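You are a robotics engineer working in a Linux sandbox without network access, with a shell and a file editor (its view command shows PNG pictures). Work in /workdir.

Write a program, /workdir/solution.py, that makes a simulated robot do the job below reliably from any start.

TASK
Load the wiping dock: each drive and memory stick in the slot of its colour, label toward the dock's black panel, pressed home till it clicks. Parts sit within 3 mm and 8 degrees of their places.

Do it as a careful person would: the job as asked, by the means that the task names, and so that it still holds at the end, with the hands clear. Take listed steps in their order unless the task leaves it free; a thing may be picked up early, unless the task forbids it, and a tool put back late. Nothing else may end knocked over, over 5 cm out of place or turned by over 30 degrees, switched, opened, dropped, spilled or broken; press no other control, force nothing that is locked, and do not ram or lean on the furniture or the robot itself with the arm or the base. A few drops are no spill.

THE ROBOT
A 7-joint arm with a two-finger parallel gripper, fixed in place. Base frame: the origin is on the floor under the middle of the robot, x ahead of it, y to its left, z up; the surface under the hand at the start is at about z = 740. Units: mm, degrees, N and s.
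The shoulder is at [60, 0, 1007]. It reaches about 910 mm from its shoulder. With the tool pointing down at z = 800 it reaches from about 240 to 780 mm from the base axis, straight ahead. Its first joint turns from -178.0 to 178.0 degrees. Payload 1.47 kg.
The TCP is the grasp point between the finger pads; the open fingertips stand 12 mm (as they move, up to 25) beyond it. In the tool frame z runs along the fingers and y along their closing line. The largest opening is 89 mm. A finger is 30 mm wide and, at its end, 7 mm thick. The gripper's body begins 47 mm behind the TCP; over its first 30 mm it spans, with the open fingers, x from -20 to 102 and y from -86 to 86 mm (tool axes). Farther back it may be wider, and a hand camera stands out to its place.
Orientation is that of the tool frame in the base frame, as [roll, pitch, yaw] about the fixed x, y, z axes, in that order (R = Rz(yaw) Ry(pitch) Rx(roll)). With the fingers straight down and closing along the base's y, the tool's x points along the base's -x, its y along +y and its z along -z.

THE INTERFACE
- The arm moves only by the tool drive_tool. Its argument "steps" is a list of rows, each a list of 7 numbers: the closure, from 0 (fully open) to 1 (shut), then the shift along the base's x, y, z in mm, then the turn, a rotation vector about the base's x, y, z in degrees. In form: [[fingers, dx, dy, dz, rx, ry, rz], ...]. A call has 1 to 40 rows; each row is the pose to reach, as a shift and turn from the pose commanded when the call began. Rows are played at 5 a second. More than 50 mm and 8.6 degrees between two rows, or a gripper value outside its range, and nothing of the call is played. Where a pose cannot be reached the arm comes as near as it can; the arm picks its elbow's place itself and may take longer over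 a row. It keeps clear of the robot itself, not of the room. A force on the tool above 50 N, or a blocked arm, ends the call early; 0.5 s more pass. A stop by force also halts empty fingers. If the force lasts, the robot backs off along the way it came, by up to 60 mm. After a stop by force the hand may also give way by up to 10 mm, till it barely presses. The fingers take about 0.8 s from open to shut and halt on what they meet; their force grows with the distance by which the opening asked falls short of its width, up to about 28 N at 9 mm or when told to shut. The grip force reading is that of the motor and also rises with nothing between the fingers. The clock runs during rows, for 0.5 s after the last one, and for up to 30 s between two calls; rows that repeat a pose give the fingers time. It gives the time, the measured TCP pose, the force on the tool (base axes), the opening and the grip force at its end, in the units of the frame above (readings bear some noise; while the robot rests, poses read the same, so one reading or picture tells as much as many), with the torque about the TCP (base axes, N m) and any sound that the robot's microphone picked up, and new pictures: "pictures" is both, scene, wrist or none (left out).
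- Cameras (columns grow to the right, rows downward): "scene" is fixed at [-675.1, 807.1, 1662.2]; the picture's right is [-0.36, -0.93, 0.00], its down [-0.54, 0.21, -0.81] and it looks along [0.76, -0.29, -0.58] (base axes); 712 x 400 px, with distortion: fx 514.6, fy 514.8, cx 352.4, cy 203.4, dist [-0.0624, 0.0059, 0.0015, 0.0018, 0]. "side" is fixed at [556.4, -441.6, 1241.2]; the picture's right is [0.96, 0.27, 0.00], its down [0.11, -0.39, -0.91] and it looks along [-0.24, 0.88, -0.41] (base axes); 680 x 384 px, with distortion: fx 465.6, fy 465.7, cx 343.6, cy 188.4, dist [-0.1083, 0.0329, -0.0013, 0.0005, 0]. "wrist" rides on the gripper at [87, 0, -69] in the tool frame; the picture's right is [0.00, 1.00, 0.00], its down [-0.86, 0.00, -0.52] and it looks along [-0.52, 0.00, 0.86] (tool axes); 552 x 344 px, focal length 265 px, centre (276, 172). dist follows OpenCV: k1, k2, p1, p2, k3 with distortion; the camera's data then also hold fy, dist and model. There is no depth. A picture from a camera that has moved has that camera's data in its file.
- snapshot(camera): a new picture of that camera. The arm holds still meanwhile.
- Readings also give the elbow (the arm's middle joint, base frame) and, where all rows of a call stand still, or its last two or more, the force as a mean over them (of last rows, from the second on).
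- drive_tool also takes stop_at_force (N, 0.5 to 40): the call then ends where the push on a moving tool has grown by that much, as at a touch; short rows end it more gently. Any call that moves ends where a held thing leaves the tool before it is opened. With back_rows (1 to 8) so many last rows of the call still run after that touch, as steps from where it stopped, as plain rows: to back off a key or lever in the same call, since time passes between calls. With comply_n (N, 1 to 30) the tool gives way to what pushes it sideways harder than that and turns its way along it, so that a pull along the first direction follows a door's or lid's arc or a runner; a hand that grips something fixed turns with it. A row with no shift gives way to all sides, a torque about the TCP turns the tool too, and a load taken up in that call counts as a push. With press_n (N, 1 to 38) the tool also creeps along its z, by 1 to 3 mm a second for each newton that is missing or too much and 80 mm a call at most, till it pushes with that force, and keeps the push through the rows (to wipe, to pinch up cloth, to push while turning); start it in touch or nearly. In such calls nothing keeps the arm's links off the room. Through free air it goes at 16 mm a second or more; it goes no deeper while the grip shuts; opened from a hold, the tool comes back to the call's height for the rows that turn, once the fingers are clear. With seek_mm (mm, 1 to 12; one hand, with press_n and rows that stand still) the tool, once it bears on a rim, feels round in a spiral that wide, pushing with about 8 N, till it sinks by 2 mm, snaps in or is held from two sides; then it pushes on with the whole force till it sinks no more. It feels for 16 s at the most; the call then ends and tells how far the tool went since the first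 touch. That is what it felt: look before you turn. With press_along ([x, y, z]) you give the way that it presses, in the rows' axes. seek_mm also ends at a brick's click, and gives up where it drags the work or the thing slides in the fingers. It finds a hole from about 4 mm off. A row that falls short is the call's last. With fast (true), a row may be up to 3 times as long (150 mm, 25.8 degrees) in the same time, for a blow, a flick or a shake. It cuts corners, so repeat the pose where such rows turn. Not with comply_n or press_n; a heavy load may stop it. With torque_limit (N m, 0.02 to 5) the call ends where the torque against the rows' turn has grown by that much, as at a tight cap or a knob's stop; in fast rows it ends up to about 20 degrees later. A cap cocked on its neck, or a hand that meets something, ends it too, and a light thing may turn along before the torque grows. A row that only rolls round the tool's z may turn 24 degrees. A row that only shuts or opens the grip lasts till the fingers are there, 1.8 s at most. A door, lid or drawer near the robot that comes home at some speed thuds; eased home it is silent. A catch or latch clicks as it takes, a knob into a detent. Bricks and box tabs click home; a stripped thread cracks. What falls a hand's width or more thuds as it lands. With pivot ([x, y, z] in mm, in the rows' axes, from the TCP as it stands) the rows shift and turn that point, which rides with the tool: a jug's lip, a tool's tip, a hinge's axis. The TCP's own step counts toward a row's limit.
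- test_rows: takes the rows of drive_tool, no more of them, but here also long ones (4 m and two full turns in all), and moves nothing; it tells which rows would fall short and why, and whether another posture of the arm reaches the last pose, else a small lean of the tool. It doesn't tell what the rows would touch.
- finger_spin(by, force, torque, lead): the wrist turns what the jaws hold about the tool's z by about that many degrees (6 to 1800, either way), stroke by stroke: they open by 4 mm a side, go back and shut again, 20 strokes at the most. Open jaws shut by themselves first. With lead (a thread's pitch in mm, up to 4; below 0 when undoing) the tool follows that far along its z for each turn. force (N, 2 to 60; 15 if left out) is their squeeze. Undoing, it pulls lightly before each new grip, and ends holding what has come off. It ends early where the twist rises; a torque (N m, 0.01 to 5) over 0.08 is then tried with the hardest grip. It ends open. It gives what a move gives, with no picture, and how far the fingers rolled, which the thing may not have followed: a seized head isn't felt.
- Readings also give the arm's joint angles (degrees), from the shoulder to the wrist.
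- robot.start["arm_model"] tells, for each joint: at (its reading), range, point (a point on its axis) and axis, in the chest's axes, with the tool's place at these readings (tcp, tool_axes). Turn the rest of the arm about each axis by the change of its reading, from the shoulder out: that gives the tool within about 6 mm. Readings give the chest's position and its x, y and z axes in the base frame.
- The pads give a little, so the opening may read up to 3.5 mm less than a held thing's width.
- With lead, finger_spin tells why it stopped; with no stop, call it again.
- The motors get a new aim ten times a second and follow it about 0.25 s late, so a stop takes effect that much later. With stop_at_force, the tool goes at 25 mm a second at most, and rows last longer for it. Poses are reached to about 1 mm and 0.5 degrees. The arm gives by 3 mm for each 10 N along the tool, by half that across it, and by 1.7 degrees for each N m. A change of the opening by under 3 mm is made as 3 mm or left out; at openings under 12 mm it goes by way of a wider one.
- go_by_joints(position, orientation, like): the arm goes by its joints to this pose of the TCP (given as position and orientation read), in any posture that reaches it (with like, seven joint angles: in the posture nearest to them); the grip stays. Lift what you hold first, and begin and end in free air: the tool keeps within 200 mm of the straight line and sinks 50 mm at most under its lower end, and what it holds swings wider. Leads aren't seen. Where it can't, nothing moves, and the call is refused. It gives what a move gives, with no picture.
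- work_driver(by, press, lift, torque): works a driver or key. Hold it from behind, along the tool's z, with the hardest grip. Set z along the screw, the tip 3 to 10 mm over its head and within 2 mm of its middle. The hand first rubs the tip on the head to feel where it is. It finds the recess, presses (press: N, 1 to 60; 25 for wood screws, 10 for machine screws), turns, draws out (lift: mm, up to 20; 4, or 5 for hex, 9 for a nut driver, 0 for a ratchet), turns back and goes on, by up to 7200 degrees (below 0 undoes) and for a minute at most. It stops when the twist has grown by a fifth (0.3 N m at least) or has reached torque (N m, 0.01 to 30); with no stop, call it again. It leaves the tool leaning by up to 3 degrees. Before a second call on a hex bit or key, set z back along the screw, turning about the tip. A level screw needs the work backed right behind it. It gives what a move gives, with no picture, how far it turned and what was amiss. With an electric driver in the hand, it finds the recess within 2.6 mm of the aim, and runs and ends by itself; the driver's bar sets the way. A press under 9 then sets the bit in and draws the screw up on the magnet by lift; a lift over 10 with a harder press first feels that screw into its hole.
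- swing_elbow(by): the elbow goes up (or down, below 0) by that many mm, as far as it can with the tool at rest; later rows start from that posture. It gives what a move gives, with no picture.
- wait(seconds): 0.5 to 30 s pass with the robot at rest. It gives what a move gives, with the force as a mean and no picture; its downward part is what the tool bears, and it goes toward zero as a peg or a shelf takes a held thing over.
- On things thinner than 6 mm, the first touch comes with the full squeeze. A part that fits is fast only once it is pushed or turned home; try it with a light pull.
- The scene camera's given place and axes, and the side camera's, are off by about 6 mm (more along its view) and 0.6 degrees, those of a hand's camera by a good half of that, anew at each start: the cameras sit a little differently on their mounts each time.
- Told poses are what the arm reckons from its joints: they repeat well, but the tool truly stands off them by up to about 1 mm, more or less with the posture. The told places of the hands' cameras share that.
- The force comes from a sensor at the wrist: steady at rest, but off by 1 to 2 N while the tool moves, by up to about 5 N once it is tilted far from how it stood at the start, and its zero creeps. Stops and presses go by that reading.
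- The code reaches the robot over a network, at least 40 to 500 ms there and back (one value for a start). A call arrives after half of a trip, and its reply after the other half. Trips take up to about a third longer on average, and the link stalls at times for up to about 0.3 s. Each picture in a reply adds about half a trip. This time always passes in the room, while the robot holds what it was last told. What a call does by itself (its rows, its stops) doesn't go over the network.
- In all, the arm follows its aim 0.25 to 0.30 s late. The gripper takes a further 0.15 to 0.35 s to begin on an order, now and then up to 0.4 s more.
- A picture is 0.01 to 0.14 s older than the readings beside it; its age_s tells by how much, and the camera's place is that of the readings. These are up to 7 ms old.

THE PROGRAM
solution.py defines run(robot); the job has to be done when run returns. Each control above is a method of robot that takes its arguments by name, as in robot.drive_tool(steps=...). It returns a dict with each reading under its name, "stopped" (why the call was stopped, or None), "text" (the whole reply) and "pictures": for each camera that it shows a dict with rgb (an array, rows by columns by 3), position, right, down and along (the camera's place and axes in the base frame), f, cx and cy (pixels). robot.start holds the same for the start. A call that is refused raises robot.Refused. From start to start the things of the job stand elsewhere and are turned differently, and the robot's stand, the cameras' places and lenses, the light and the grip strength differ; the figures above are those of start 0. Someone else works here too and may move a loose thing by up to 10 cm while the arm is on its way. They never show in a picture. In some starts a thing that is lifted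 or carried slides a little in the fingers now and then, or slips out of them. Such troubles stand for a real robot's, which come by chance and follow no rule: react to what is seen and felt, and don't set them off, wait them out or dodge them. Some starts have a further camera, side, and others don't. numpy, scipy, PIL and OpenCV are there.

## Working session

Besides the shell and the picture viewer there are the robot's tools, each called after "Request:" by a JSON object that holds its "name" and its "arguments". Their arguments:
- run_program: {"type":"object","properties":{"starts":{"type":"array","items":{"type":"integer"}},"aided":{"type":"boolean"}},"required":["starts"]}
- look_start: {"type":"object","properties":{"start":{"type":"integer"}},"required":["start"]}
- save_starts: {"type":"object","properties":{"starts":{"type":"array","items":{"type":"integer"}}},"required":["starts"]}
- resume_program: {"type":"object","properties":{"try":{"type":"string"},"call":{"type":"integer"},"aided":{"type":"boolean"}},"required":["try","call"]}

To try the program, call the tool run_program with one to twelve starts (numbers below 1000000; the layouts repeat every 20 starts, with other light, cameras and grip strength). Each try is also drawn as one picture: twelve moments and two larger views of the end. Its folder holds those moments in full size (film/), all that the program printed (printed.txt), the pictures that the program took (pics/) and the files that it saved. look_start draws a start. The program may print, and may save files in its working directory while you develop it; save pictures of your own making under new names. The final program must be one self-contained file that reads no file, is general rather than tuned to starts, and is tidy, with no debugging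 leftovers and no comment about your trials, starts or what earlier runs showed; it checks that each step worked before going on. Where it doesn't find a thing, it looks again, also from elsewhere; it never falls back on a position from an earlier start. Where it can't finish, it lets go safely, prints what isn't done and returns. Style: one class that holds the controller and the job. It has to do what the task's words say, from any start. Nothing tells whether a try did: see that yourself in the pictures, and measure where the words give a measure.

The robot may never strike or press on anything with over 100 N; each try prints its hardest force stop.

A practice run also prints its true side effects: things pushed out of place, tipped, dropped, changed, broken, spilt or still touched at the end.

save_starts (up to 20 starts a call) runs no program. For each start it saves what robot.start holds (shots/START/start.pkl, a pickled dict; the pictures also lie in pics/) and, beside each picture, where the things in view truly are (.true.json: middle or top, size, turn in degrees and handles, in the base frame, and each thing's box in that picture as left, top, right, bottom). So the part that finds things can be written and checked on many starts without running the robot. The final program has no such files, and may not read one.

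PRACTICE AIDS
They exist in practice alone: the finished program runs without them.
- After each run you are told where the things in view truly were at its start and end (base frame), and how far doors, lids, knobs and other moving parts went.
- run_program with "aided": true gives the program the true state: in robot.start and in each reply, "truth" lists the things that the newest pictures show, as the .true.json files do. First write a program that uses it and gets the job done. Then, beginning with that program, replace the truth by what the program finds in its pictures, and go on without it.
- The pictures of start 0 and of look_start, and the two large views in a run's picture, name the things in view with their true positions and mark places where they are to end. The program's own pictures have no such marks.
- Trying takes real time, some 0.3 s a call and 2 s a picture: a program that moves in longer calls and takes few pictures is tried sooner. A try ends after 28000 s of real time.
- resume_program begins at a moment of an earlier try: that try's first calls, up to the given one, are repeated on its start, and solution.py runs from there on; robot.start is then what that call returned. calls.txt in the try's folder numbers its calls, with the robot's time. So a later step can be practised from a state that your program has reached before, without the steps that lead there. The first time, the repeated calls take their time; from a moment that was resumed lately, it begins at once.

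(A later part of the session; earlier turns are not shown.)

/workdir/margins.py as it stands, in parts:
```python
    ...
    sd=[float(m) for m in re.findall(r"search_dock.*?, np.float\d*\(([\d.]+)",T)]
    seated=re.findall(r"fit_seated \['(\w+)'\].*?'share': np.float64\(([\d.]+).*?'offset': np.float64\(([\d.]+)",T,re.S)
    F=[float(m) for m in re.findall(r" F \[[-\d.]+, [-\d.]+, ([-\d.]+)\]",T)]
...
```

Request:
{"name": "run_program", "arguments": {"starts": [63,66,67,68,69,70,71,74,75,76,77,79], "aided": true}}

```text
start 63: the program ran to its end; ended at 1010 s after 596 calls; force stops 0; side effects: none; picture: runs/026_start63/film.png
truly, at the start (base frame, mm): wiping dock middle [401.0, 500.0, 771.0], turned -30.0 degrees; desktop drive middle [162.0, 795.0, 823.0], turned 61.0 degrees; desktop drive middle [223.0, 760.0, 823.0], turned -119.0 degrees; laptop drive middle [592.0, 332.0, 800.0], turned -147.0 degrees; laptop drive middle [625.0, 282.0, 800.0], turned 33.0 degrees; memory stick middle [557.0, 220.0, 786.0], turned -147.0 degrees; memory stick middle [508.0, 295.0, 786.0], turned 33.0 degrees; memory stick middle [582.0, 182.0, 786.0], turned 33.0 degrees; memory stick middle [533.0, 258.0, 786.0], turned -147.0 degrees; stick holder middle [594.0, 274.0, 755.0], turned -57.0 degrees; mailer leaflet middle [721.0, 523.0, 873.0], turned 135.0 degrees
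truly, at the end (base frame, mm): wiping dock middle [401.0, 500.0, 771.0], turned -30.0 degrees; desktop drive middle [334.0, 574.0, 836.0], turned -30.0 degrees; desktop drive middle [304.0, 522.0, 836.0], turned -30.0 degrees; laptop drive middle [423.0, 522.0, 824.0], turned -30.0 degrees; laptop drive middle [393.0, 470.0, 824.0], turned -30.0 degrees; memory stick middle [485.0, 486.0, 818.0], turned -30.0 degrees; memory stick middle [526.0, 462.0, 818.0], turned -30.0 degrees; memory stick middle [455.0, 434.0, 818.0], turned -30.0 degrees; memory stick middle [497.0, 410.0, 818.0], turned -30.0 degrees; mailer leaflet middle [721.0, 523.0, 873.0], turned 135.0 degrees; stick holder middle [594.0, 274.0, 755.0], turned -57.0 degrees; dock leaflet middle [411.0, 835.0, 873.0], turned -45.0 degrees
truly, parts that move: mailer tuck flap turns from 90 (shut) to 0 (open) degrees: -0 at the start, -0 to -0 on the way, -0 at the end; mailer left lid wing turns from 90 (shut) to 0 (open) degrees: 0 at the start, 0 to 0 on the way, 0 at the end; mailer lid turns from 90 (shut) to 0 (open) degrees: -0 at the start, -0 to -0 on the way, -0 at the end
All eight parts clicked home.
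t 1009.7 calls 596

start 66: the program ran to its end; ended at 756 s after 489 calls; force stops 0; side effects: none; picture: runs/026_start66/film.png
truly, at the start (base frame, mm): wiping dock middle [299.0, 408.0, 771.0], turned -48.0 degrees; desktop drive middle [88.0, 626.0, 823.0], turned 31.0 degrees; desktop drive middle [124.0, 566.0, 823.0], turned -149.0 degrees; laptop drive middle [531.0, 232.0, 800.0], turned -150.0 degrees; laptop drive middle [561.0, 180.0, 800.0], turned 30.0 degrees; memory stick middle [491.0, 122.0, 786.0], turned -150.0 degrees; memory stick middle [446.0, 200.0, 786.0], turned 30.0 degrees; memory stick middle [513.0, 83.0, 786.0], turned 30.0 degrees; memory stick middle [468.0, 161.0, 786.0], turned -150.0 degrees; stick holder middle [530.0, 174.0, 755.0], turned -60.0 degrees; mailer leaflet middle [615.0, 417.0, 873.0], turned 135.0 degrees
truly, at the end (base frame, mm): wiping dock middle [299.0, 408.0, 771.0], turned -48.0 degrees; desktop drive middle [258.0, 498.0, 836.0], turned -48.0 degrees; desktop drive middle [213.0, 458.0, 836.0], turned -48.0 degrees; laptop drive middle [327.0, 422.0, 824.0], turned -48.0 degrees; laptop drive middle [282.0, 382.0, 824.0], turned -48.0 degrees; memory stick middle [375.0, 368.0, 818.0], turned -48.0 degrees; memory stick middle [407.0, 332.0, 818.0], turned -48.0 degrees; memory stick middle [330.0, 328.0, 818.0], turned -48.0 degrees; memory stick middle [362.0, 292.0, 818.0], turned -48.0 degrees; mailer leaflet middle [615.0, 417.0, 873.0], turned 135.0 degrees; stick holder middle [530.0, 173.0, 755.0], turned -59.0 degrees
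truly, parts that move: mailer tuck flap turns from 90 (shut) to 0 (open) degrees: -0 at the start, -0 to -0 on the way, -0 at the end
All eight parts clicked home.
t 756.2 calls 489

start 67: the program ran to its end; ended at 876 s after 495 calls; force stops 0; side effects: none; picture: runs/026_start67/film.png
truly, at the start (base frame, mm): wiping dock middle [450.0, 330.0, 771.0], turned -37.0 degrees; desktop drive middle [229.0, 607.0, 823.0], turned 44.0 degrees; desktop drive middle [277.0, 556.0, 823.0], turned -136.0 degrees; laptop drive middle [618.0, 168.0, 800.0], turned -137.0 degrees; laptop drive middle [659.0, 125.0, 800.0], turned 43.0 degrees; memory stick middle [604.0, 52.0, 786.0], turned -137.0 degrees; memory stick middle [542.0, 117.0, 786.0], turned 43.0 degrees; memory stick middle [635.0, 19.0, 786.0], turned 43.0 degrees; memory stick middle [573.0, 85.0, 786.0], turned -137.0 degrees; stick holder middle [630.0, 111.0, 755.0], turned -47.0 degrees
truly, at the end (base frame, mm): wiping dock middle [450.0, 330.0, 771.0], turned -37.0 degrees; desktop drive middle [391.0, 411.0, 836.0], turned -37.0 degrees; desktop drive middle [356.0, 363.0, 836.0], turned -37.0 degrees; laptop drive middle [474.0, 350.0, 824.0], turned -36.0 degrees; laptop drive middle [438.0, 301.0, 824.0], turned -36.0 degrees; memory stick middle [532.0, 307.0, 818.0], turned -37.0 degrees; memory stick middle [571.0, 278.0, 818.0], turned -37.0 degrees; memory stick middle [496.0, 259.0, 818.0], turned -36.0 degrees; memory stick middle [535.0, 230.0, 818.0], turned -36.0 degrees; stick holder middle [631.0, 111.0, 755.0], turned -47.0 degrees; mailer leaflet middle [756.0, 346.0, 873.0], turned 135.0 degrees
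truly, parts that move: mailer left lid wing turns from 90 (shut) to 0 (open) degrees: 0 at the start, 0 to 0 on the way, 0 at the end; mailer lid turns from 90 (shut) to 0 (open) degrees: -0 at the start, -0 to -0 on the way, -0 at the end; mailer tuck flap turns from 90 (shut) to 0 (open) degrees: -0 at the start, -0 to -0 on the way, -0 at the end
All eight parts clicked home.
t 875.8 calls 495

start 68: the program ran to its end; ended at 746 s after 481 calls; force stops 0; side effects: none; picture: runs/026_start68/film.png
truly, at the start (base frame, mm): wiping dock middle [397.0, 489.0, 771.0], turned -46.0 degrees; desktop drive middle [111.0, 654.0, 823.0], turned 72.0 degrees; desktop drive middle [177.0, 631.0, 823.0], turned -108.0 degrees; laptop drive middle [607.0, 287.0, 800.0], turned -162.0 degrees; laptop drive middle [625.0, 230.0, 800.0], turned 18.0 degrees; memory stick middle [544.0, 188.0, 786.0], turned -162.0 degrees; memory stick middle [516.0, 274.0, 786.0], turned 18.0 degrees; memory stick middle [557.0, 145.0, 786.0], turned 18.0 degrees; memory stick middle [530.0, 231.0, 786.0], turned -162.0 degrees; drive holder middle [144.0, 642.0, 755.0], turned -18.0 degrees; dock leaflet middle [414.0, 768.0, 873.0], turned -47.0 degrees
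truly, at the end (base frame, mm): wiping dock middle [397.0, 489.0, 771.0], turned -46.0 degrees; desktop drive middle [354.0, 578.0, 836.0], turned -46.0 degrees; desktop drive middle [310.0, 537.0, 836.0], turned -46.0 degrees; laptop drive middle [425.0, 504.0, 824.0], turned -46.0 degrees; laptop drive middle [381.0, 462.0, 824.0], turned -46.0 degrees; memory stick middle [474.0, 452.0, 818.0], turned -47.0 degrees; memory stick middle [507.0, 417.0, 818.0], turned -47.0 degrees; memory stick middle [431.0, 410.0, 818.0], turned -47.0 degrees; memory stick middle [464.0, 375.0, 818.0], turned -46.0 degrees; mailer leaflet middle [721.0, 452.0, 873.0], turned 135.0 degrees; stick holder middle [593.0, 230.0, 755.0], turned -72.0 degrees
truly, parts that move: mailer tuck flap turns from 90 (shut) to 0 (open) degrees: -0 at the start, -0 to -0 on the way, -0 at the end; mailer lid turns from 90 (shut) to 0 (open) degrees: -0 at the start, -0 to -0 on the way, -0 at the end
All eight parts clicked home.
t 745.7 calls 481

start 69: the program ran to its end; ended at 800 s after 489 calls; force stops 0; side effects: none; picture: runs/026_start69/film.png
truly, at the start (base frame, mm): wiping dock middle [316.0, 344.0, 771.0], turned -44.0 degrees; desktop drive middle [48.0, 549.0, 823.0], turned 32.0 degrees; desktop drive middle [85.0, 489.0, 823.0], turned -148.0 degrees; laptop drive middle [478.0, 136.0, 800.0], turned -125.0 degrees; laptop drive middle [527.0, 101.0, 800.0], turned 55.0 degrees; memory stick middle [487.0, 19.0, 786.0], turned -125.0 degrees; memory stick middle [413.0, 71.0, 786.0], turned 55.0 degrees; memory stick middle [523.0, -7.0, 786.0], turned 55.0 degrees; memory stick middle [450.0, 45.0, 786.0], turned -125.0 degrees;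 dock leaflet middle [282.0, 663.0, 873.0], turned -45.0 degrees; drive holder middle [67.0, 519.0, 755.0], turned -58.0 degrees; mailer leaflet middle [615.0, 346.0, 873.0], turned 135.0 degrees
truly, at the end (base frame, mm): wiping dock middle [316.0, 344.0, 771.0], turned -44.0 degrees; desktop drive middle [269.0, 432.0, 836.0], turned -44.0 degrees; desktop drive middle [227.0, 389.0, 836.0], turned -44.0 degrees; laptop drive middle [343.0, 360.0, 824.0], turned -44.0 degrees; laptop drive middle [301.0, 317.0, 824.0], turned -44.0 degrees; memory stick middle [395.0, 310.0, 818.0], turned -44.0 degrees; memory stick middle [428.0, 277.0, 818.0], turned -44.0 degrees; memory stick middle [353.0, 267.0, 818.0], turned -44.0 degrees; memory stick middle [387.0, 233.0, 818.0], turned -44.0 degrees; stick holder middle [501.0, 82.0, 755.0], turned -35.0 degrees; mailer leaflet middle [615.0, 346.0, 873.0], turned 135.0 degrees
truly, parts that move: mailer left lid wing turns from 90 (shut) to 0 (open) degrees: 0 at the start, 0 to 0 on the way, 0 at the end; mailer lid turns from 90 (shut) to 0 (open) degrees: -0 at the start, -0 to -0 on the way, -0 at the end; mailer right lid wing turns from 90 (shut) to 0 (open) degrees: 0 at the start, 0 to 0 on the way, 0 at the end; mailer tuck flap turns from 90 (shut) to 0 (open) degrees: -0 at the start, -0 to -0 on the way, -0 at the end
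All eight parts clicked home.
t 800.0 calls 489

start 70: the program ran to its end; ended at 881 s after 483 calls; force stops 0; side effects: none; picture: runs/026_start70/film.png
truly, at the start (base frame, mm): wiping dock middle [393.0, 495.0, 771.0], turned -47.0 degrees; desktop drive middle [115.0, 722.0, 823.0], turned 72.0 degrees; desktop drive middle [182.0, 701.0, 823.0], turned -108.0 degrees; laptop drive middle [596.0, 340.0, 800.0], turned -131.0 degrees; laptop drive middle [641.0, 300.0, 800.0], turned 49.0 degrees; memory stick middle [594.0, 222.0, 786.0], turned -131.0 degrees; memory stick middle [525.0, 281.0, 786.0], turned 49.0 degrees; memory stick middle [628.0, 193.0, 786.0], turned 49.0 degrees; memory stick middle [560.0, 252.0, 786.0], turned -131.0 degrees; stick holder middle [614.0, 284.0, 755.0], turned -41.0 degrees
truly, at the end (base frame, mm): wiping dock middle [393.0, 495.0, 771.0], turned -47.0 degrees; desktop drive middle [351.0, 585.0, 836.0], turned -48.0 degrees; desktop drive middle [307.0, 544.0, 836.0], turned -47.0 degrees; laptop drive middle [421.0, 509.0, 824.0], turned -47.0 degrees; laptop drive middle [377.0, 468.0, 824.0], turned -47.0 degrees; memory stick middle [469.0, 456.0, 818.0], turned -47.0 degrees; memory stick middle [502.0, 421.0, 818.0], turned -48.0 degrees; memory stick middle [425.0, 416.0, 818.0], turned -48.0 degrees; memory stick middle [458.0, 380.0, 818.0], turned -47.0 degrees; mailer leaflet middle [721.0, 523.0, 873.0], turned 135.0 degrees; stick holder middle [614.0, 284.0, 755.0], turned -41.0 degrees
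truly, parts that move: mailer tuck flap turns from 90 (shut) to 0 (open) degrees: -0 at the start, -0 to -0 on the way, -0 at the end
All eight parts clicked home.
t 881.0 calls 483

start 71: the program ran to its end; ended at 956 s after 534 calls; force stops 0; side effects: none; picture: runs/026_start71/film.png
truly, at the start (base frame, mm): wiping dock middle [390.0, 490.0, 771.0], turned -41.0 degrees; desktop drive middle [162.0, 746.0, 823.0], turned 48.0 degrees; desktop drive middle [214.0, 699.0, 823.0], turned -132.0 degrees; laptop drive middle [571.0, 289.0, 800.0], turned -146.0 degrees; laptop drive middle [605.0, 240.0, 800.0], turned 34.0 degrees; memory stick middle [539.0, 177.0, 786.0], turned -146.0 degrees; memory stick middle [488.0, 251.0, 786.0], turned 34.0 degrees; memory stick middle [564.0, 140.0, 786.0], turned 34.0 degrees; memory stick middle [513.0, 214.0, 786.0], turned -146.0 degrees; stick holder middle [574.0, 231.0, 755.0], turned -56.0 degrees
truly, at the end (base frame, mm): wiping dock middle [390.0, 490.0, 771.0], turned -41.0 degrees; desktop drive middle [337.0, 575.0, 836.0], turned -41.0 degrees; desktop drive middle [298.0, 529.0, 836.0], turned -41.0 degrees; laptop drive middle [416.0, 508.0, 824.0], turned -40.0 degrees; laptop drive middle [377.0, 462.0, 824.0], turned -41.0 degrees; memory stick middle [470.0, 461.0, 818.0], turned -40.0 degrees; memory stick middle [507.0, 430.0, 818.0], turned -41.0 degrees; memory stick middle [431.0, 415.0, 818.0], turned -41.0 degrees; memory stick middle [467.0, 384.0, 818.0], turned -40.0 degrees; mailer leaflet middle [685.0, 487.0, 873.0], turned 135.0 degrees; dock leaflet middle [374.0, 806.0, 873.0], turned -47.0 degrees; stick holder middle [574.0, 231.0,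 755.0], turned -56.0 degrees
truly, parts that move: mailer tuck flap turns from 90 (shut) to 0 (open) degrees: -0 at the start, -0 to -0 on the way, -0 at the end; mailer left lid wing turns from 90 (shut) to 0 (open) degrees: 0 at the start, 0 to 0 on the way, 0 at the end; mailer lid turns from 90 (shut) to 0 (open) degrees: -0 at the start, -0 to -0 on the way, -0 at the end; mailer right lid wing turns from 90 (shut) to 0 (open) degrees: 0 at the start, 0 to 0 on the way, 0 at the end
All eight parts clicked home.
t 955.8 calls 534

start 74: the program ran to its end; ended at 975 s after 487 calls; force stops 0; side effects: none; picture: runs/026_start74/film.png
truly, at the start (base frame, mm): wiping dock middle [349.0, 348.0, 771.0], turned -46.0 degrees; desktop drive middle [154.0, 618.0, 823.0], turned 47.0 degrees; desktop drive middle [206.0, 570.0, 823.0], turned -133.0 degrees; laptop drive middle [546.0, 141.0, 800.0], turned -118.0 degrees; laptop drive middle [598.0, 113.0, 800.0], turned 62.0 degrees; memory stick middle [569.0, 26.0, 786.0], turned -118.0 degrees; memory stick middle [490.0, 69.0, 786.0], turned 62.0 degrees; memory stick middle [609.0, 5.0, 786.0], turned 62.0 degrees; memory stick middle [529.0, 48.0, 786.0], turned -118.0 degrees; drive holder middle [180.0, 594.0, 755.0], turned -43.0 degrees
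truly, at the end (base frame, mm): wiping dock middle [349.0, 348.0, 771.0], turned -46.0 degrees; desktop drive middle [304.0, 437.0, 836.0], turned -46.0 degrees; desktop drive middle [261.0, 395.0, 836.0], turned -46.0 degrees; laptop drive middle [376.0, 363.0, 824.0], turned -46.0 degrees; laptop drive middle [333.0, 321.0, 824.0], turned -46.0 degrees; memory stick middle [426.0, 312.0, 818.0], turned -45.0 degrees; memory stick middle [459.0, 278.0, 818.0], turned -45.0 degrees; memory stick middle [383.0, 269.0, 818.0], turned -46.0 degrees; memory stick middle [417.0, 235.0, 818.0], turned -45.0 degrees; stick holder middle [575.0, 91.0, 755.0], turned -28.0 degrees
truly, parts that move: mailer tuck flap turns from 90 (shut) to 0 (open) degrees: -0 at the start, -0 to -0 on the way, -0 at the end
All eight parts clicked home.
t 974.8 calls 487

start 75: the program ran to its end; ended at 784 s after 457 calls; force stops 0; side effects: none; picture: runs/026_start75/film.png
truly, at the start (base frame, mm): wiping dock middle [331.0, 368.0, 771.0], turned -51.0 degrees; desktop drive middle [112.0, 622.0, 823.0], turned 44.0 degrees; desktop drive middle [160.0, 571.0, 823.0], turned -136.0 degrees; laptop drive middle [567.0, 195.0, 800.0], turned -149.0 degrees; laptop drive middle [598.0, 144.0, 800.0], turned 31.0 degrees; memory stick middle [529.0, 84.0, 786.0], turned -149.0 degrees; memory stick middle [482.0, 162.0, 786.0], turned 31.0 degrees; memory stick middle [552.0, 46.0, 786.0], turned 31.0 degrees; memory stick middle [506.0, 123.0, 786.0], turned -149.0 degrees; drive holder middle [136.0, 597.0, 755.0], turned -46.0 degrees; dock leaflet middle [317.0, 673.0, 873.0], turned -45.0 degrees
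truly, at the end (base frame, mm): wiping dock middle [331.0, 368.0, 771.0], turned -51.0 degrees; desktop drive middle [295.0, 461.0, 836.0], turned -51.0 degrees; desktop drive middle [248.0, 423.0, 836.0], turned -51.0 degrees; laptop drive middle [359.0, 381.0, 824.0], turned -51.0 degrees; laptop drive middle [313.0, 343.0, 824.0], turned -51.0 degrees; memory stick middle [404.0, 325.0, 818.0], turned -52.0 degrees; memory stick middle [434.0, 288.0, 818.0], turned -52.0 degrees; memory stick middle [358.0, 287.0, 818.0], turned -51.0 degrees; memory stick middle [388.0, 249.0, 818.0], turned -52.0 degrees; stick holder middle [568.0, 137.0, 755.0], turned -59.0 degrees
truly, parts that move: mailer tuck flap turns from 90 (shut) to 0 (open) degrees: -0 at the start, -0 to -0 on the way, -0 at the end
All eight parts clicked home.
t 783.6 calls 457

start 76: the program ran to its end; ended at 1226 s after 699 calls; force stops 0; side effects: none; picture: runs/026_start76/film.png
truly, at the start (base frame, mm): wiping dock middle [290.0, 467.0, 771.0], turned 127.0 degrees; desktop drive middle [96.0, 740.0, 823.0], turned 30.0 degrees; desktop drive middle [131.0, 680.0, 823.0], turned -150.0 degrees; laptop drive middle [516.0, 295.0, 800.0], turned -145.0 degrees; laptop drive middle [551.0, 246.0, 800.0], turned 35.0 degrees; memory stick middle [486.0, 182.0, 786.0], turned -145.0 degrees; memory stick middle [434.0, 255.0, 786.0], turned 35.0 degrees; memory stick middle [512.0, 145.0, 786.0], turned 35.0 degrees; memory stick middle [460.0, 218.0, 786.0], turned -145.0 degrees; stick holder middle [520.0, 237.0, 755.0], turned -55.0 degrees; mailer leaflet middle [650.0, 452.0, 873.0], turned 135.0 degrees
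truly, at the end (base frame, mm): wiping dock middle [290.0, 467.0, 771.0], turned 127.0 degrees; desktop drive middle [324.0, 373.0, 836.0], turned 127.0 degrees; desktop drive middle [371.0, 410.0, 836.0], turned 127.0 degrees; laptop drive middle [261.0, 455.0, 824.0], turned 127.0 degrees; laptop drive middle [309.0, 492.0, 824.0], turned 127.0 degrees; memory stick middle [217.0, 512.0, 818.0], turned 128.0 degrees; memory stick middle [188.0, 550.0, 818.0], turned 127.0 degrees; memory stick middle [265.0, 549.0, 818.0], turned 127.0 degrees; memory stick middle [236.0, 586.0, 818.0], turned 127.0 degrees; dock leaflet middle [340.0, 764.0, 873.0], turned -45.0 degrees; drive holder middle [113.0, 710.0, 755.0], turned -60.0 degrees; mailer leaflet middle [650.0, 452.0, 873.0], turned 135.0 degrees
truly, parts that move: mailer tuck flap turns from 90 (shut) to 0 (open) degrees: -0 at the start, -0 to -0 on the way, -0 at the end
red: it has to be taken anew
All eight parts clicked home.
t 1225.4 calls 699

start 77: the program ran to its end; ended at 758 s after 476 calls; force stops 0; side effects: none; picture: runs/026_start77/film.png
truly, at the start (base frame, mm): wiping dock middle [461.0, 395.0, 771.0], turned -52.0 degrees; desktop drive middle [220.0, 610.0, 823.0], turned 51.0 degrees; desktop drive middle [274.0, 566.0, 823.0], turned -129.0 degrees; laptop drive middle [671.0, 199.0, 800.0], turned -130.0 degrees; laptop drive middle [717.0, 161.0, 800.0], turned 50.0 degrees; memory stick middle [672.0, 82.0, 786.0], turned -130.0 degrees; memory stick middle [602.0, 140.0, 786.0], turned 50.0 degrees; memory stick middle [706.0, 53.0, 786.0], turned 50.0 degrees; memory stick middle [637.0, 111.0, 786.0], turned -130.0 degrees
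truly, at the end (base frame, mm): wiping dock middle [461.0, 395.0, 771.0], turned -52.0 degrees; desktop drive middle [426.0, 489.0, 836.0], turned -52.0 degrees; desktop drive middle [379.0, 452.0, 836.0], turned -52.0 degrees; laptop drive middle [489.0, 407.0, 824.0], turned -52.0 degrees; laptop drive middle [442.0, 370.0, 824.0], turned -52.0 degrees; memory stick middle [533.0, 350.0, 818.0], turned -52.0 degrees; memory stick middle [562.0, 312.0, 818.0], turned -53.0 degrees; memory stick middle [485.0, 313.0, 818.0], turned -52.0 degrees; memory stick middle [515.0, 275.0, 818.0], turned -53.0 degrees
truly, parts that move: mailer tuck flap turns from 90 (shut) to 0 (open) degrees: -0 at the start, -0 to -0 on the way, -0 at the end
All eight parts clicked home.
t 758.2 calls 476

start 79: the program ran to its end; ended at 867 s after 504 calls; force stops 0; side effects: none; picture: runs/026_start79/film.png
truly, at the start (base frame, mm): wiping dock middle [331.0, 535.0, 771.0], turned 146.0 degrees; desktop drive middle [117.0, 738.0, 823.0], turned 55.0 degrees; desktop drive middle [174.0, 697.0, 823.0], turned -125.0 degrees; laptop drive middle [597.0, 375.0, 800.0], turned -144.0 degrees; laptop drive middle [632.0, 326.0, 800.0], turned 36.0 degrees; memory stick middle [568.0, 261.0, 786.0], turned -144.0 degrees; memory stick middle [515.0, 334.0, 786.0], turned 36.0 degrees; memory stick middle [594.0, 225.0, 786.0], turned 36.0 degrees; memory stick middle [541.0, 298.0, 786.0], turned -144.0 degrees; stick holder middle [602.0, 316.0, 755.0], turned -54.0 degrees
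truly, at the end (base frame, mm): wiping dock middle [331.0, 535.0, 771.0], turned 146.0 degrees; desktop drive middle [393.0, 457.0, 836.0], turned 146.0 degrees; desktop drive middle [427.0, 506.0, 836.0], turned 146.0 degrees; laptop drive middle [308.0, 515.0, 824.0], turned 146.0 degrees; laptop drive middle [342.0, 565.0, 824.0], turned 146.0 degrees; memory stick middle [249.0, 555.0, 818.0], turned 146.0 degrees; memory stick middle [209.0, 583.0, 818.0], turned 145.0 degrees; memory stick middle [282.0, 605.0, 818.0], turned 145.0 degrees; memory stick middle [242.0, 633.0, 818.0], turned 146.0 degrees; dock leaflet middle [356.0, 857.0, 873.0], turned -40.0 degrees; drive holder middle [146.0, 717.0, 755.0], turned -35.0 degrees
truly, parts that move: mailer tuck flap turns from 90 (shut) to 0 (open) degrees: -0 at the start, -0 to -0 on the way, -0 at the end
All eight parts clicked home.
t 866.5 calls 504
```

```bash
cd /workdir; cp -r src src_v7; cat margins.py | head -30; OMP_NUM_THREADS=1 python margins.py 026 | cut -c1-220; python jmax.py 026; echo; awk '/===== red/{f=1} f' runs/026_start76/log.txt | grep -E "SNAP|fit_held|TROUBLE|=====" | sed 's#work/load_all/_load2/##; s/np.float64//g; s/array//g' | cut -c1-150 | head -70
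```

```text
import sys,re,glob,numpy as np
for f in sorted(sum((glob.glob(f'runs/{r}_start*/log.txt') for r in sys.argv[1:]),[])):
    T=open(f).read(); L=T.split('\n')
    lab=[abs(float(m)) for m in re.findall(r"label_evidence \[.*?\] (-?[\d.e-]+)",T)]
    held=[float(m) for m in re.findall(r"fit_held .*'score': np.float\d*\(([\d.]+)",T)]
    sd=[float(m) for m in re.findall(r"search_dock.*?, np.float\d*\(([\d.]+)",T)]
    seated=re.findall(r"fit_seated \['(\w+)'\].*?'share': np.float64\(([\d.]+).*?'offset': np.float64\(([\d.]+)",T,re.S)
    F=[float(m) for m in re.findall(r" F \[[-\d.]+, [-\d.]+, ([-\d.]+)\]",T)]
    feel=len({l.split()[0] for l in L if 'feel_foot/measure_grip' in l and 'SNAP' in l})
    print(f[5:-8],'lab',np.sort(lab)[:2].round(2),'held',np.sort(held)[:2],'dock',max(sd or [0]).__round__(2),'feel',feel,'Fmax',max(F),'seat',min([s[1] for s in seated] or [0]),max([s[2] for s in seated] or [0]),'trouble',T.count('TROUBLE'),'press',T.count('press_from_above/press_home/push')>0)
026_start63 lab [0.82 1.17] held [0.66 0.66] dock 0 feel 5 Fmax 25.0 seat 0 0 trouble 0 press False
026_start66 lab [1.15 1.18] held [0.77 0.77] dock 0 feel 2 Fmax 23.1 seat 0 0 trouble 0 press False
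026_start67 lab [0.98 1.09] held [0.73 0.74] dock 0 feel 2 Fmax 26.7 seat 0 0 trouble 0 press False
026_start68 lab [1.15 1.16] held [0.73 0.75] dock 0 feel 2 Fmax 23.8 seat 0 0 trouble 0 press False
026_start69 lab [0.61 1.08] held [0.72 0.73] dock 0 feel 1 Fmax 23.8 seat 0 0 trouble 0 press False
026_start70 lab [0.75 1.12] held [0.73 0.77] dock 0 feel 1 Fmax 22.5 seat 0 0 trouble 0 press False
026_start71 lab [1.1  1.25] held [0.72 0.76] dock 0 feel 0 Fmax 34.9 seat 0 0 trouble 0 press True
026_start74 lab [0.82 1.04] held [0.75 0.77] dock 0 feel 2 Fmax 24.5 seat 0 0 trouble 0 press False
026_start75 lab [1.14 1.23] held [0.71 0.73] dock 0 feel 0 Fmax 24.4 seat 0 0 trouble 0 press False
026_start76 lab [0.54 0.67] held [0.65 0.66] dock 0 feel 8 Fmax 25.6 seat 0 0 trouble 1 press False
026_start77 lab [1.18 1.3 ] held [0.74 0.75] dock 0 feel 1 Fmax 23.9 seat 0 0 trouble 0 press False
026_start79 lab [0.81 1.1 ] held [0.73 0.74] dock 0 feel 1 Fmax 23.7 seat 0 0 trouble 0 press False
026_start63 -3 105 59 35 143 | 026_start66 -17 103 121 53 153 | 026_start67 -43 95 52 38 158 | 026_start68 18 84 44 25 123 | 026_start69 -6 94 75 39 129 | 026_start70 7 98 67 30 150 | 026_start71 -50 96 73 42 176 | 026_start74 -8 102 71 39 128 | 026_start75 -7 110 55 32 125 | 026_start76 -79 105 140 37 152 | 026_start77 -8 89 46 36 143 | 026_start79 -99 102 89 42 175 | 
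===== red
427 SNAP 62 pick/locate/side_views 
429 SNAP 63 pick/locate/side_views 
433 SNAP 64 pick 
435 SNAP 65 pick 
440 SNAP 66 lift/measure_grip [([96.0, 740.0, 857.0], 30.0, 0, [784.0, 931.0])]
   > fit_held ['red'] {'grip': ([ -0.22,   0.06, -18.86,  27.99]), 'score': (0.69)} 1.9s
445 SNAP 67 carry/measure_grip [([105.0, 610.0, 900.0], 128.0, 0, [827.0, 974.0])]
   > fit_held ['red'] {'grip': ([ -0.21,   0.09, -18.74,  27.93]), 'score': (0.7)} 1.8s
450 SNAP 68 insert/measure_grip [([301.0, 355.0, 898.0], 127.0, 0, [825.0, 972.0])]
   > fit_held ['red'] {'grip': ([ -1.02,   0.37, -19.46,  25.4 ]), 'score': (0.7)} 1.8s
465 SNAP 69 insert/measure_grip [([303.0, 351.0, 899.0], 128.0, 3, [823.0, 974.0])]
   > fit_held ['red'] {'grip': ([ -0.29,   0.64, -22.59,  27.17]), 'score': (0.67)} 1.8s
476 SNAP 70 insert/feel_foot/measure_grip [([301.0, 353.0, 900.0], 127.0, 1, [825.0, 974.0])]
   > fit_held ['red'] {'grip': ([ -0.68,   0.11, -17.88,  26.8 ]), 'score': (0.67)} 2.0s
489 SNAP 71 insert/measure_grip [([302.0, 353.0, 901.0], 127.0, 1, [827.0, 976.0])]
   > fit_held ['red'] {'grip': ([ -1.38,   0.37, -19.06,  24.47]), 'score': (0.7)} 2.1s
500 SNAP 72 insert/feel_foot/measure_grip [([304.0, 350.0, 901.0], 127.0, 4, [824.0, 978.0])]
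   > fit_held ['red'] {'grip': ([ -1.09,   0.12, -16.45,  25.01]), 'score': (0.66)} 2.2s
515 SNAP 73 insert/measure_grip [([304.0, 351.0, 902.0], 127.0, 3, [826.0, 978.0])]
   > fit_held ['red'] {'grip': ([ -1.59,   0.23, -18.39,  23.67]), 'score': (0.71)} 2.3s
526 SNAP 74 insert/feel_foot/measure_grip [([303.0, 350.0, 901.0], 127.0, 4, [824.0, 979.0])]
   > fit_held ['red'] {'grip': ([ -1.23,   0.02, -16.33,  24.66]), 'score': (0.65)} 2.1s
541 SNAP 75 insert/measure_grip [([303.0, 351.0, 903.0], 127.0, 4, [826.0, 979.0])]
   > fit_held ['red'] {'grip': ([ -1.36,   0.17, -17.47,  24.53]), 'score': (0.7)} 2.3s
552 SNAP 76 insert/feel_foot/measure_grip [([304.0, 350.0, 902.0], 127.0, 4, [826.0, 979.0])]
   > fit_held ['red'] {'grip': ([ -1.09,   0.04, -16.31,  25.16]), 'score': (0.68)} 2.1s
566 SNAP 77 insert/measure_grip [([303.0, 351.0, 902.0], 127.0, 3, [826.0, 978.0])]
   > fit_held ['red'] {'grip': ([ -1.24,   0.12, -17.33,  24.73]), 'score': (0.69)} 2.1s
578 SNAP 78 insert/feel_foot/measure_grip [([303.0, 350.0, 901.0], 127.0, 3, [824.0, 977.0])]
   > fit_held ['red'] {'grip': ([ -1.02,   0.03, -16.56,  25.74]), 'score': (0.67)} 2.0s
TROUBLE red it has to be taken anew
===== red
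610 SNAP 79 retrieve/look_for_fallen 
612 SNAP 80 retrieve/look_for_fallen 
614 SNAP 81 retrieve/look_for_fallen 
616 SNAP 82 retrieve/look_for_fallen 
619 SNAP 83 retrieve/take_upright/label_outward/side_views 
621 SNAP 84 retrieve/take_upright/label_outward/side_views 
637 SNAP 85 carry/measure_grip [([305.0, 350.0, 976.0], 127.0, 0, [902.0, 1049.0])]
   > fit_held ['red'] {'grip': ([ -1.01,   0.09, -24.24,  11.96]), 'score': (0.82)} 1.8s
640 SNAP 86 insert/measure_grip [([301.0, 354.0, 901.0], 127.0, 0, [827.0, 975.0])]
   > fit_held ['red'] {'grip': ([ -1. ,   0.1, -24.2,  11.9]), 'score': (0.82)} 1.9s
652 SNAP 87 insert/feel_foot/measure_grip [([302.0, 355.0, 898.0], 127.0, 0, [825.0, 972.0])]
   > fit_held ['red'] {'grip': ([ -1.13,   0.09, -24.17,  12.05]), 'score': (0.83)} 1.9s
688 SNAP 88 work/inspect/look_at_seats/side_views 
690 SNAP 89 work/inspect/look_at_seats/side_views 
692 SNAP 90 work/inspect/look_at_seats/side_views 
694 SNAP 91 work/inspect/look_at_seats/side_views 
696 SNAP 92 work/inspect/look_at_seats/side_views 
698 SNAP 93 work/inspect/look_at_seats/side_views 
```

```bash
cd /workdir && cat sh.py; cat hv.py; awk '/===== red/{f=1} f' runs/026_start76/log.txt | grep -E "^(44[5-9]|45[0-9]|46[0-9]|48[0-9]) " | sed 's#work/load_all/_load2/##' | cut -c1-150
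```

```text
import sys,pickle,time,glob; sys.path.insert(0,'src')
from vision import *
from mont import mont
np.set_printoptions(linewidth=200,suppress=True,precision=2)
TC=['red','blue','green','orange','yellow','purple','pink','teal']
def shots(run,start): return pickle.load(open(f'runs/{run:03d}_start{start}/shots.pkl','rb'))
def bgr(s): return np.ascontiguousarray(s['pic']['rgb'][:,:,::-1])
def view(s): return make_view(s['pic'],s['opening'],s['mount'],s['white'])
# hv.py run start idx... : enlarged held-part views with the fitted model
from sh import *
def picture(s,name,grip,score=0):
    v=view(s); k=SLOTS[s['held']['colour']][0]; ax,o=held_frame(v,grip)
    im=cv2.resize(bgr(s)[40:344,206:346],None,fx=3,fy=3,interpolation=cv2.INTER_CUBIC)
    m=held_model(k); px=project(v,np.concatenate([m.across,m.along])@ax.T+o)
    for p in px.reshape(-1,2): cv2.circle(im,tuple(((p-[206,40]+.5)*3).astype(int)),1,(0,255,255),-1)
    cv2.putText(im,name+' %.2f'%score,(5,25),0,0.8,(0,0,255),2)
    return im
def draw(s,name):
    t=time.time(); f=fit_held(view(s),s['held']['colour'],s['held']['taken']); print(name,f.grip.round(1),round(f.score,2),'%.1fs'%(time.time()-t))
    return picture(s,name,f.grip,f.score)
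if __name__=='__main__':
    L=[]
    for a in sys.argv[2:]:
        st,I=a.split(':'); S=shots(int(sys.argv[1]),int(st)); L+=[draw(S[int(i)],st+':'+i) for i in I.split(',')]
    mont('pics/a.png',L,len(L),min(0.8,3.6/len(L)))
445 SNAP 67 carry/measure_grip [([105.0, 610.0, 900.0], 128.0, 0, [827.0, 974.0])]
446 856.7 carry/go_low/move 20 [176.7, 515.4, 955.7] [-179.7, -27.7, 127.4] F [0.5, 0.6, -5.8] T [-0.02, 0.12, 0.05] op 26.0 27.7 J [-11, 87, -2, -54]
447 862.5 carry/go_low/move 20 [249.8, 420.8, 955.3] [-179.7, -27.8, 127.4] F [0.1, 0.5, -5.4] T [-0.02, 0.05, 0.03] op 26.0 27.8 J [-42, 104, -8, -62
448 866.9 carry/go_low/move 15 [299.6, 354.7, 955.9] [-179.7, -27.8, 127.4] F [0.6, 0.5, -5.2] T [-0.01, 0.1, 0.06] op 26.0 28.0 J [-56, 108, -12, -67
449 868.9 insert/move 2 [301.1, 354.8, 953.7] [179.9, -28.1, 127.1] F [0.3, 0.5, -5.3] T [-0.02, 0.06, 0.03] op 26.0 27.8 J [-56, 107, -12, -67]  
450 SNAP 68 insert/measure_grip [([301.0, 355.0, 898.0], 127.0, 0, [825.0, 972.0])]
451 873.4 insert/enter/move 6 [324.9, 371.4, 950.3] [179.9, -25.4, 127.3] F [0.0, 0.6, -5.4] T [-0.01, 0.05, 0.02] op 26.0 27.4 J [-48, 100, -12, -68]
452 874.5 insert/enter/push 1 [324.7, 371.7, 946.3] [180.0, -25.4, 127.3] F [0.3, 0.5, -5.6] T [0.01, 0.08, 0.04] op 26.0 27.9 J [-47, 100, -12, -68] 
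453 875.5 insert/enter/push 1 [324.5, 372.1, 944.2] [180.0, -25.4, 127.3] F [0.4, 0.6, -5.4] T [-0.02, 0.1, 0.05] op 26.0 28.2 J [-47, 99, -12, -68]  
454 876.5 insert/enter/push 1 [324.3, 371.0, 940.8] [179.9, -25.4, 127.3] F [0.6, 0.4, -5.3] T [0.01, 0.12, 0.04] op 26.0 28.2 J [-47, 99, -12, -68]  
455 877.5 insert/enter/push 1 [325.1, 371.6, 937.6] [180.0, -25.4, 127.3] F [0.4, 0.6, -5.6] T [-0.02, 0.1, 0.05] op 26.0 28.6 J [-47, 98, -12, -69]  
456 878.6 insert/enter/push 1 [324.7, 371.7, 935.0] [180.0, -25.4, 127.3] F [0.4, 0.2, -5.3] T [0.03, 0.09, 0.03] op 26.0 27.8 J [-46, 98, -12, -69]  
457 879.6 insert/enter/push 1 [324.4, 371.7, 932.3] [180.0, -25.4, 127.3] F [0.2, 0.4, -5.3] T [0.01, 0.07, 0.02] op 26.0 27.6 J [-46, 97, -13, -69]  
458 880.7 insert/enter/push 1 [324.3, 372.0, 928.8] [179.9, -25.4, 127.3] F [0.5, 0.3, -5.6] T [0.02, 0.11, 0.05] op 26.0 28.1 J [-46, 97, -13, -69]  
459 881.8 insert/enter/push 1 [324.7, 371.7, 928.6] [179.9, -25.4, 127.3] F [-1.8, 1.7, 0.5] T [0.01, 0.09, 0.02] op 26.0 28.2 J [-46, 97, -13, -69]  
460 882.8 insert/enter/push 1 [324.3, 372.1, 928.4] [179.8, -25.1, 127.3] F [-1.9, 1.1, 3.5] T [-0.13, -0.08, -0.02] op 26.0 27.5 J [-46, 97, -13, -69
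461 883.8 insert/enter/ease_off 1 [324.5, 371.9, 928.5] [179.9, -25.3, 127.3] F [0.2, 0.5, -2.4] T [-0.01, -0.04, 0.03] op 26.0 28.2 J [-46, 97, -13, 
462 884.9 insert/enter/ease_off 1 [324.3, 372.0, 928.7] [179.9, -25.3, 127.3] F [0.9, 0.5, -5.6] T [0.02, 0.08, 0.04] op 26.0 28.2 J [-46, 97, -13, -6
463 886.1 insert/enter/move 2 [323.9, 372.1, 954.0] [-180.0, -25.4, 127.3] F [0.3, 0.3, -5.7] T [0.04, 0.1, 0.02] op 26.0 28.2 J [-48, 101, -12, -68] 
464 888.3 insert/move 6 [300.7, 352.9, 953.8] [179.9, -25.3, 127.7] F [0.2, 0.7, -5.7] T [0.0, 0.09, 0.03] op 26.0 28.6 J [-56, 109, -13, -67]  
465 SNAP 69 insert/measure_grip [([303.0, 351.0, 899.0], 128.0, 3, [823.0, 974.0])]
466 892.0 insert/feel_foot/move 2 [300.4, 354.4, 951.6] [180.0, -27.0, 127.2] F [0.5, 0.5, -5.4] T [-0.01, 0.1, 0.04] op 26.0 27.3 J [-56, 108, -12, -
467 893.0 insert/feel_foot/push 1 [300.0, 354.4, 949.3] [180.0, -27.0, 127.2] F [0.5, 0.3, -5.3] T [0.0, 0.09, 0.04] op 26.0 28.2 J [-56, 107, -12, -6
468 894.0 insert/feel_foot/push 1 [300.2, 354.6, 945.9] [180.0, -27.0, 127.2] F [0.1, 0.5, -5.6] T [0.0, 0.05, 0.02] op 26.0 28.0 J [-56, 107, -12, -6
469 895.1 insert/feel_foot/push 1 [300.7, 353.7, 942.6] [180.0, -27.0, 127.2] F [0.2, 0.6, -5.4] T [-0.02, 0.05, 0.02] op 26.0 27.8 J [-56, 106, -12, 
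480 909.6 insert/enter/push 1 [324.5, 372.1, 942.1] [-180.0, -27.0, 127.7] F [0.2, 0.6, -5.2] T [-0.02, 0.05, 0.03] op 26.0 27.8 J [-47, 98, -12, -70]
481 910.6 insert/enter/push 1 [324.2, 372.4, 938.5] [-180.0, -27.0, 127.7] F [0.4, 0.4, -5.4] T [0.02, 0.09, 0.03] op 26.0 27.5 J [-46, 98, -12, -70] 
482 911.6 insert/enter/push 1 [324.9, 372.6, 936.2] [-180.0, -27.0, 127.7] F [0.3, 0.7, -5.9] T [-0.01, 0.08, 0.04] op 26.0 27.7 J [-46, 97, -12, -70]
483 912.7 insert/enter/push 1 [324.7, 372.3, 933.1] [-180.0, -27.0, 127.7] F [0.6, 0.5, -5.6] T [0.01, 0.12, 0.05] op 26.0 27.9 J [-46, 97, -12, -70] 
484 913.7 insert/enter/push 1 [324.8, 372.8, 929.8] [180.0, -26.9, 127.7] F [-0.3, 0.6, -4.3] T [-0.06, 0.04, 0.02] op 26.0 27.9 J [-45, 96, -12, -70]
485 914.7 insert/enter/push 1 [324.6, 373.2, 929.6] [-180.0, -26.6, 127.6] F [-1.4, 0.4, 1.5] T [-0.23, 0.05, -0.03] op 26.0 27.6 J [-45, 96, -12, -70
486 915.7 insert/enter/ease_off 1 [324.8, 373.0, 929.7] [-179.9, -26.8, 127.6] F [-0.2, 0.7, -3.3] T [-0.07, 0.06, 0.02] op 26.0 27.5 J [-45, 96, -12,
487 916.9 insert/enter/move 2 [324.6, 372.8, 954.4] [-180.0, -27.0, 127.7] F [0.2, 0.7, -5.6] T [-0.01, 0.06, 0.02] op 26.0 28.0 J [-48, 100, -11, -70
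488 919.1 insert/move 7 [301.1, 354.1, 956.3] [-180.0, -27.0, 127.3] F [0.3, 0.6, -5.5] T [0.01, 0.09, 0.03] op 26.0 27.4 J [-57, 108, -12, -67]  
489 SNAP 71 insert/measure_grip [([302.0, 353.0, 901.0], 127.0, 1, [827.0, 976.0])]
```

```bash
cd /workdir && OMP_NUM_THREADS=1 python hv.py 26 76:66,67,68,72
```

```text
76:66 [ -0.2   0.1 -18.9  28. ] 0.69 1.5s
76:67 [ -0.2   0.1 -18.7  27.9] 0.7 1.2s
76:68 [ -1.    0.4 -19.5  25.4] 0.7 1.5s
76:72 [ -1.1   0.2 -17.9  25.2] 0.69 1.8s
```

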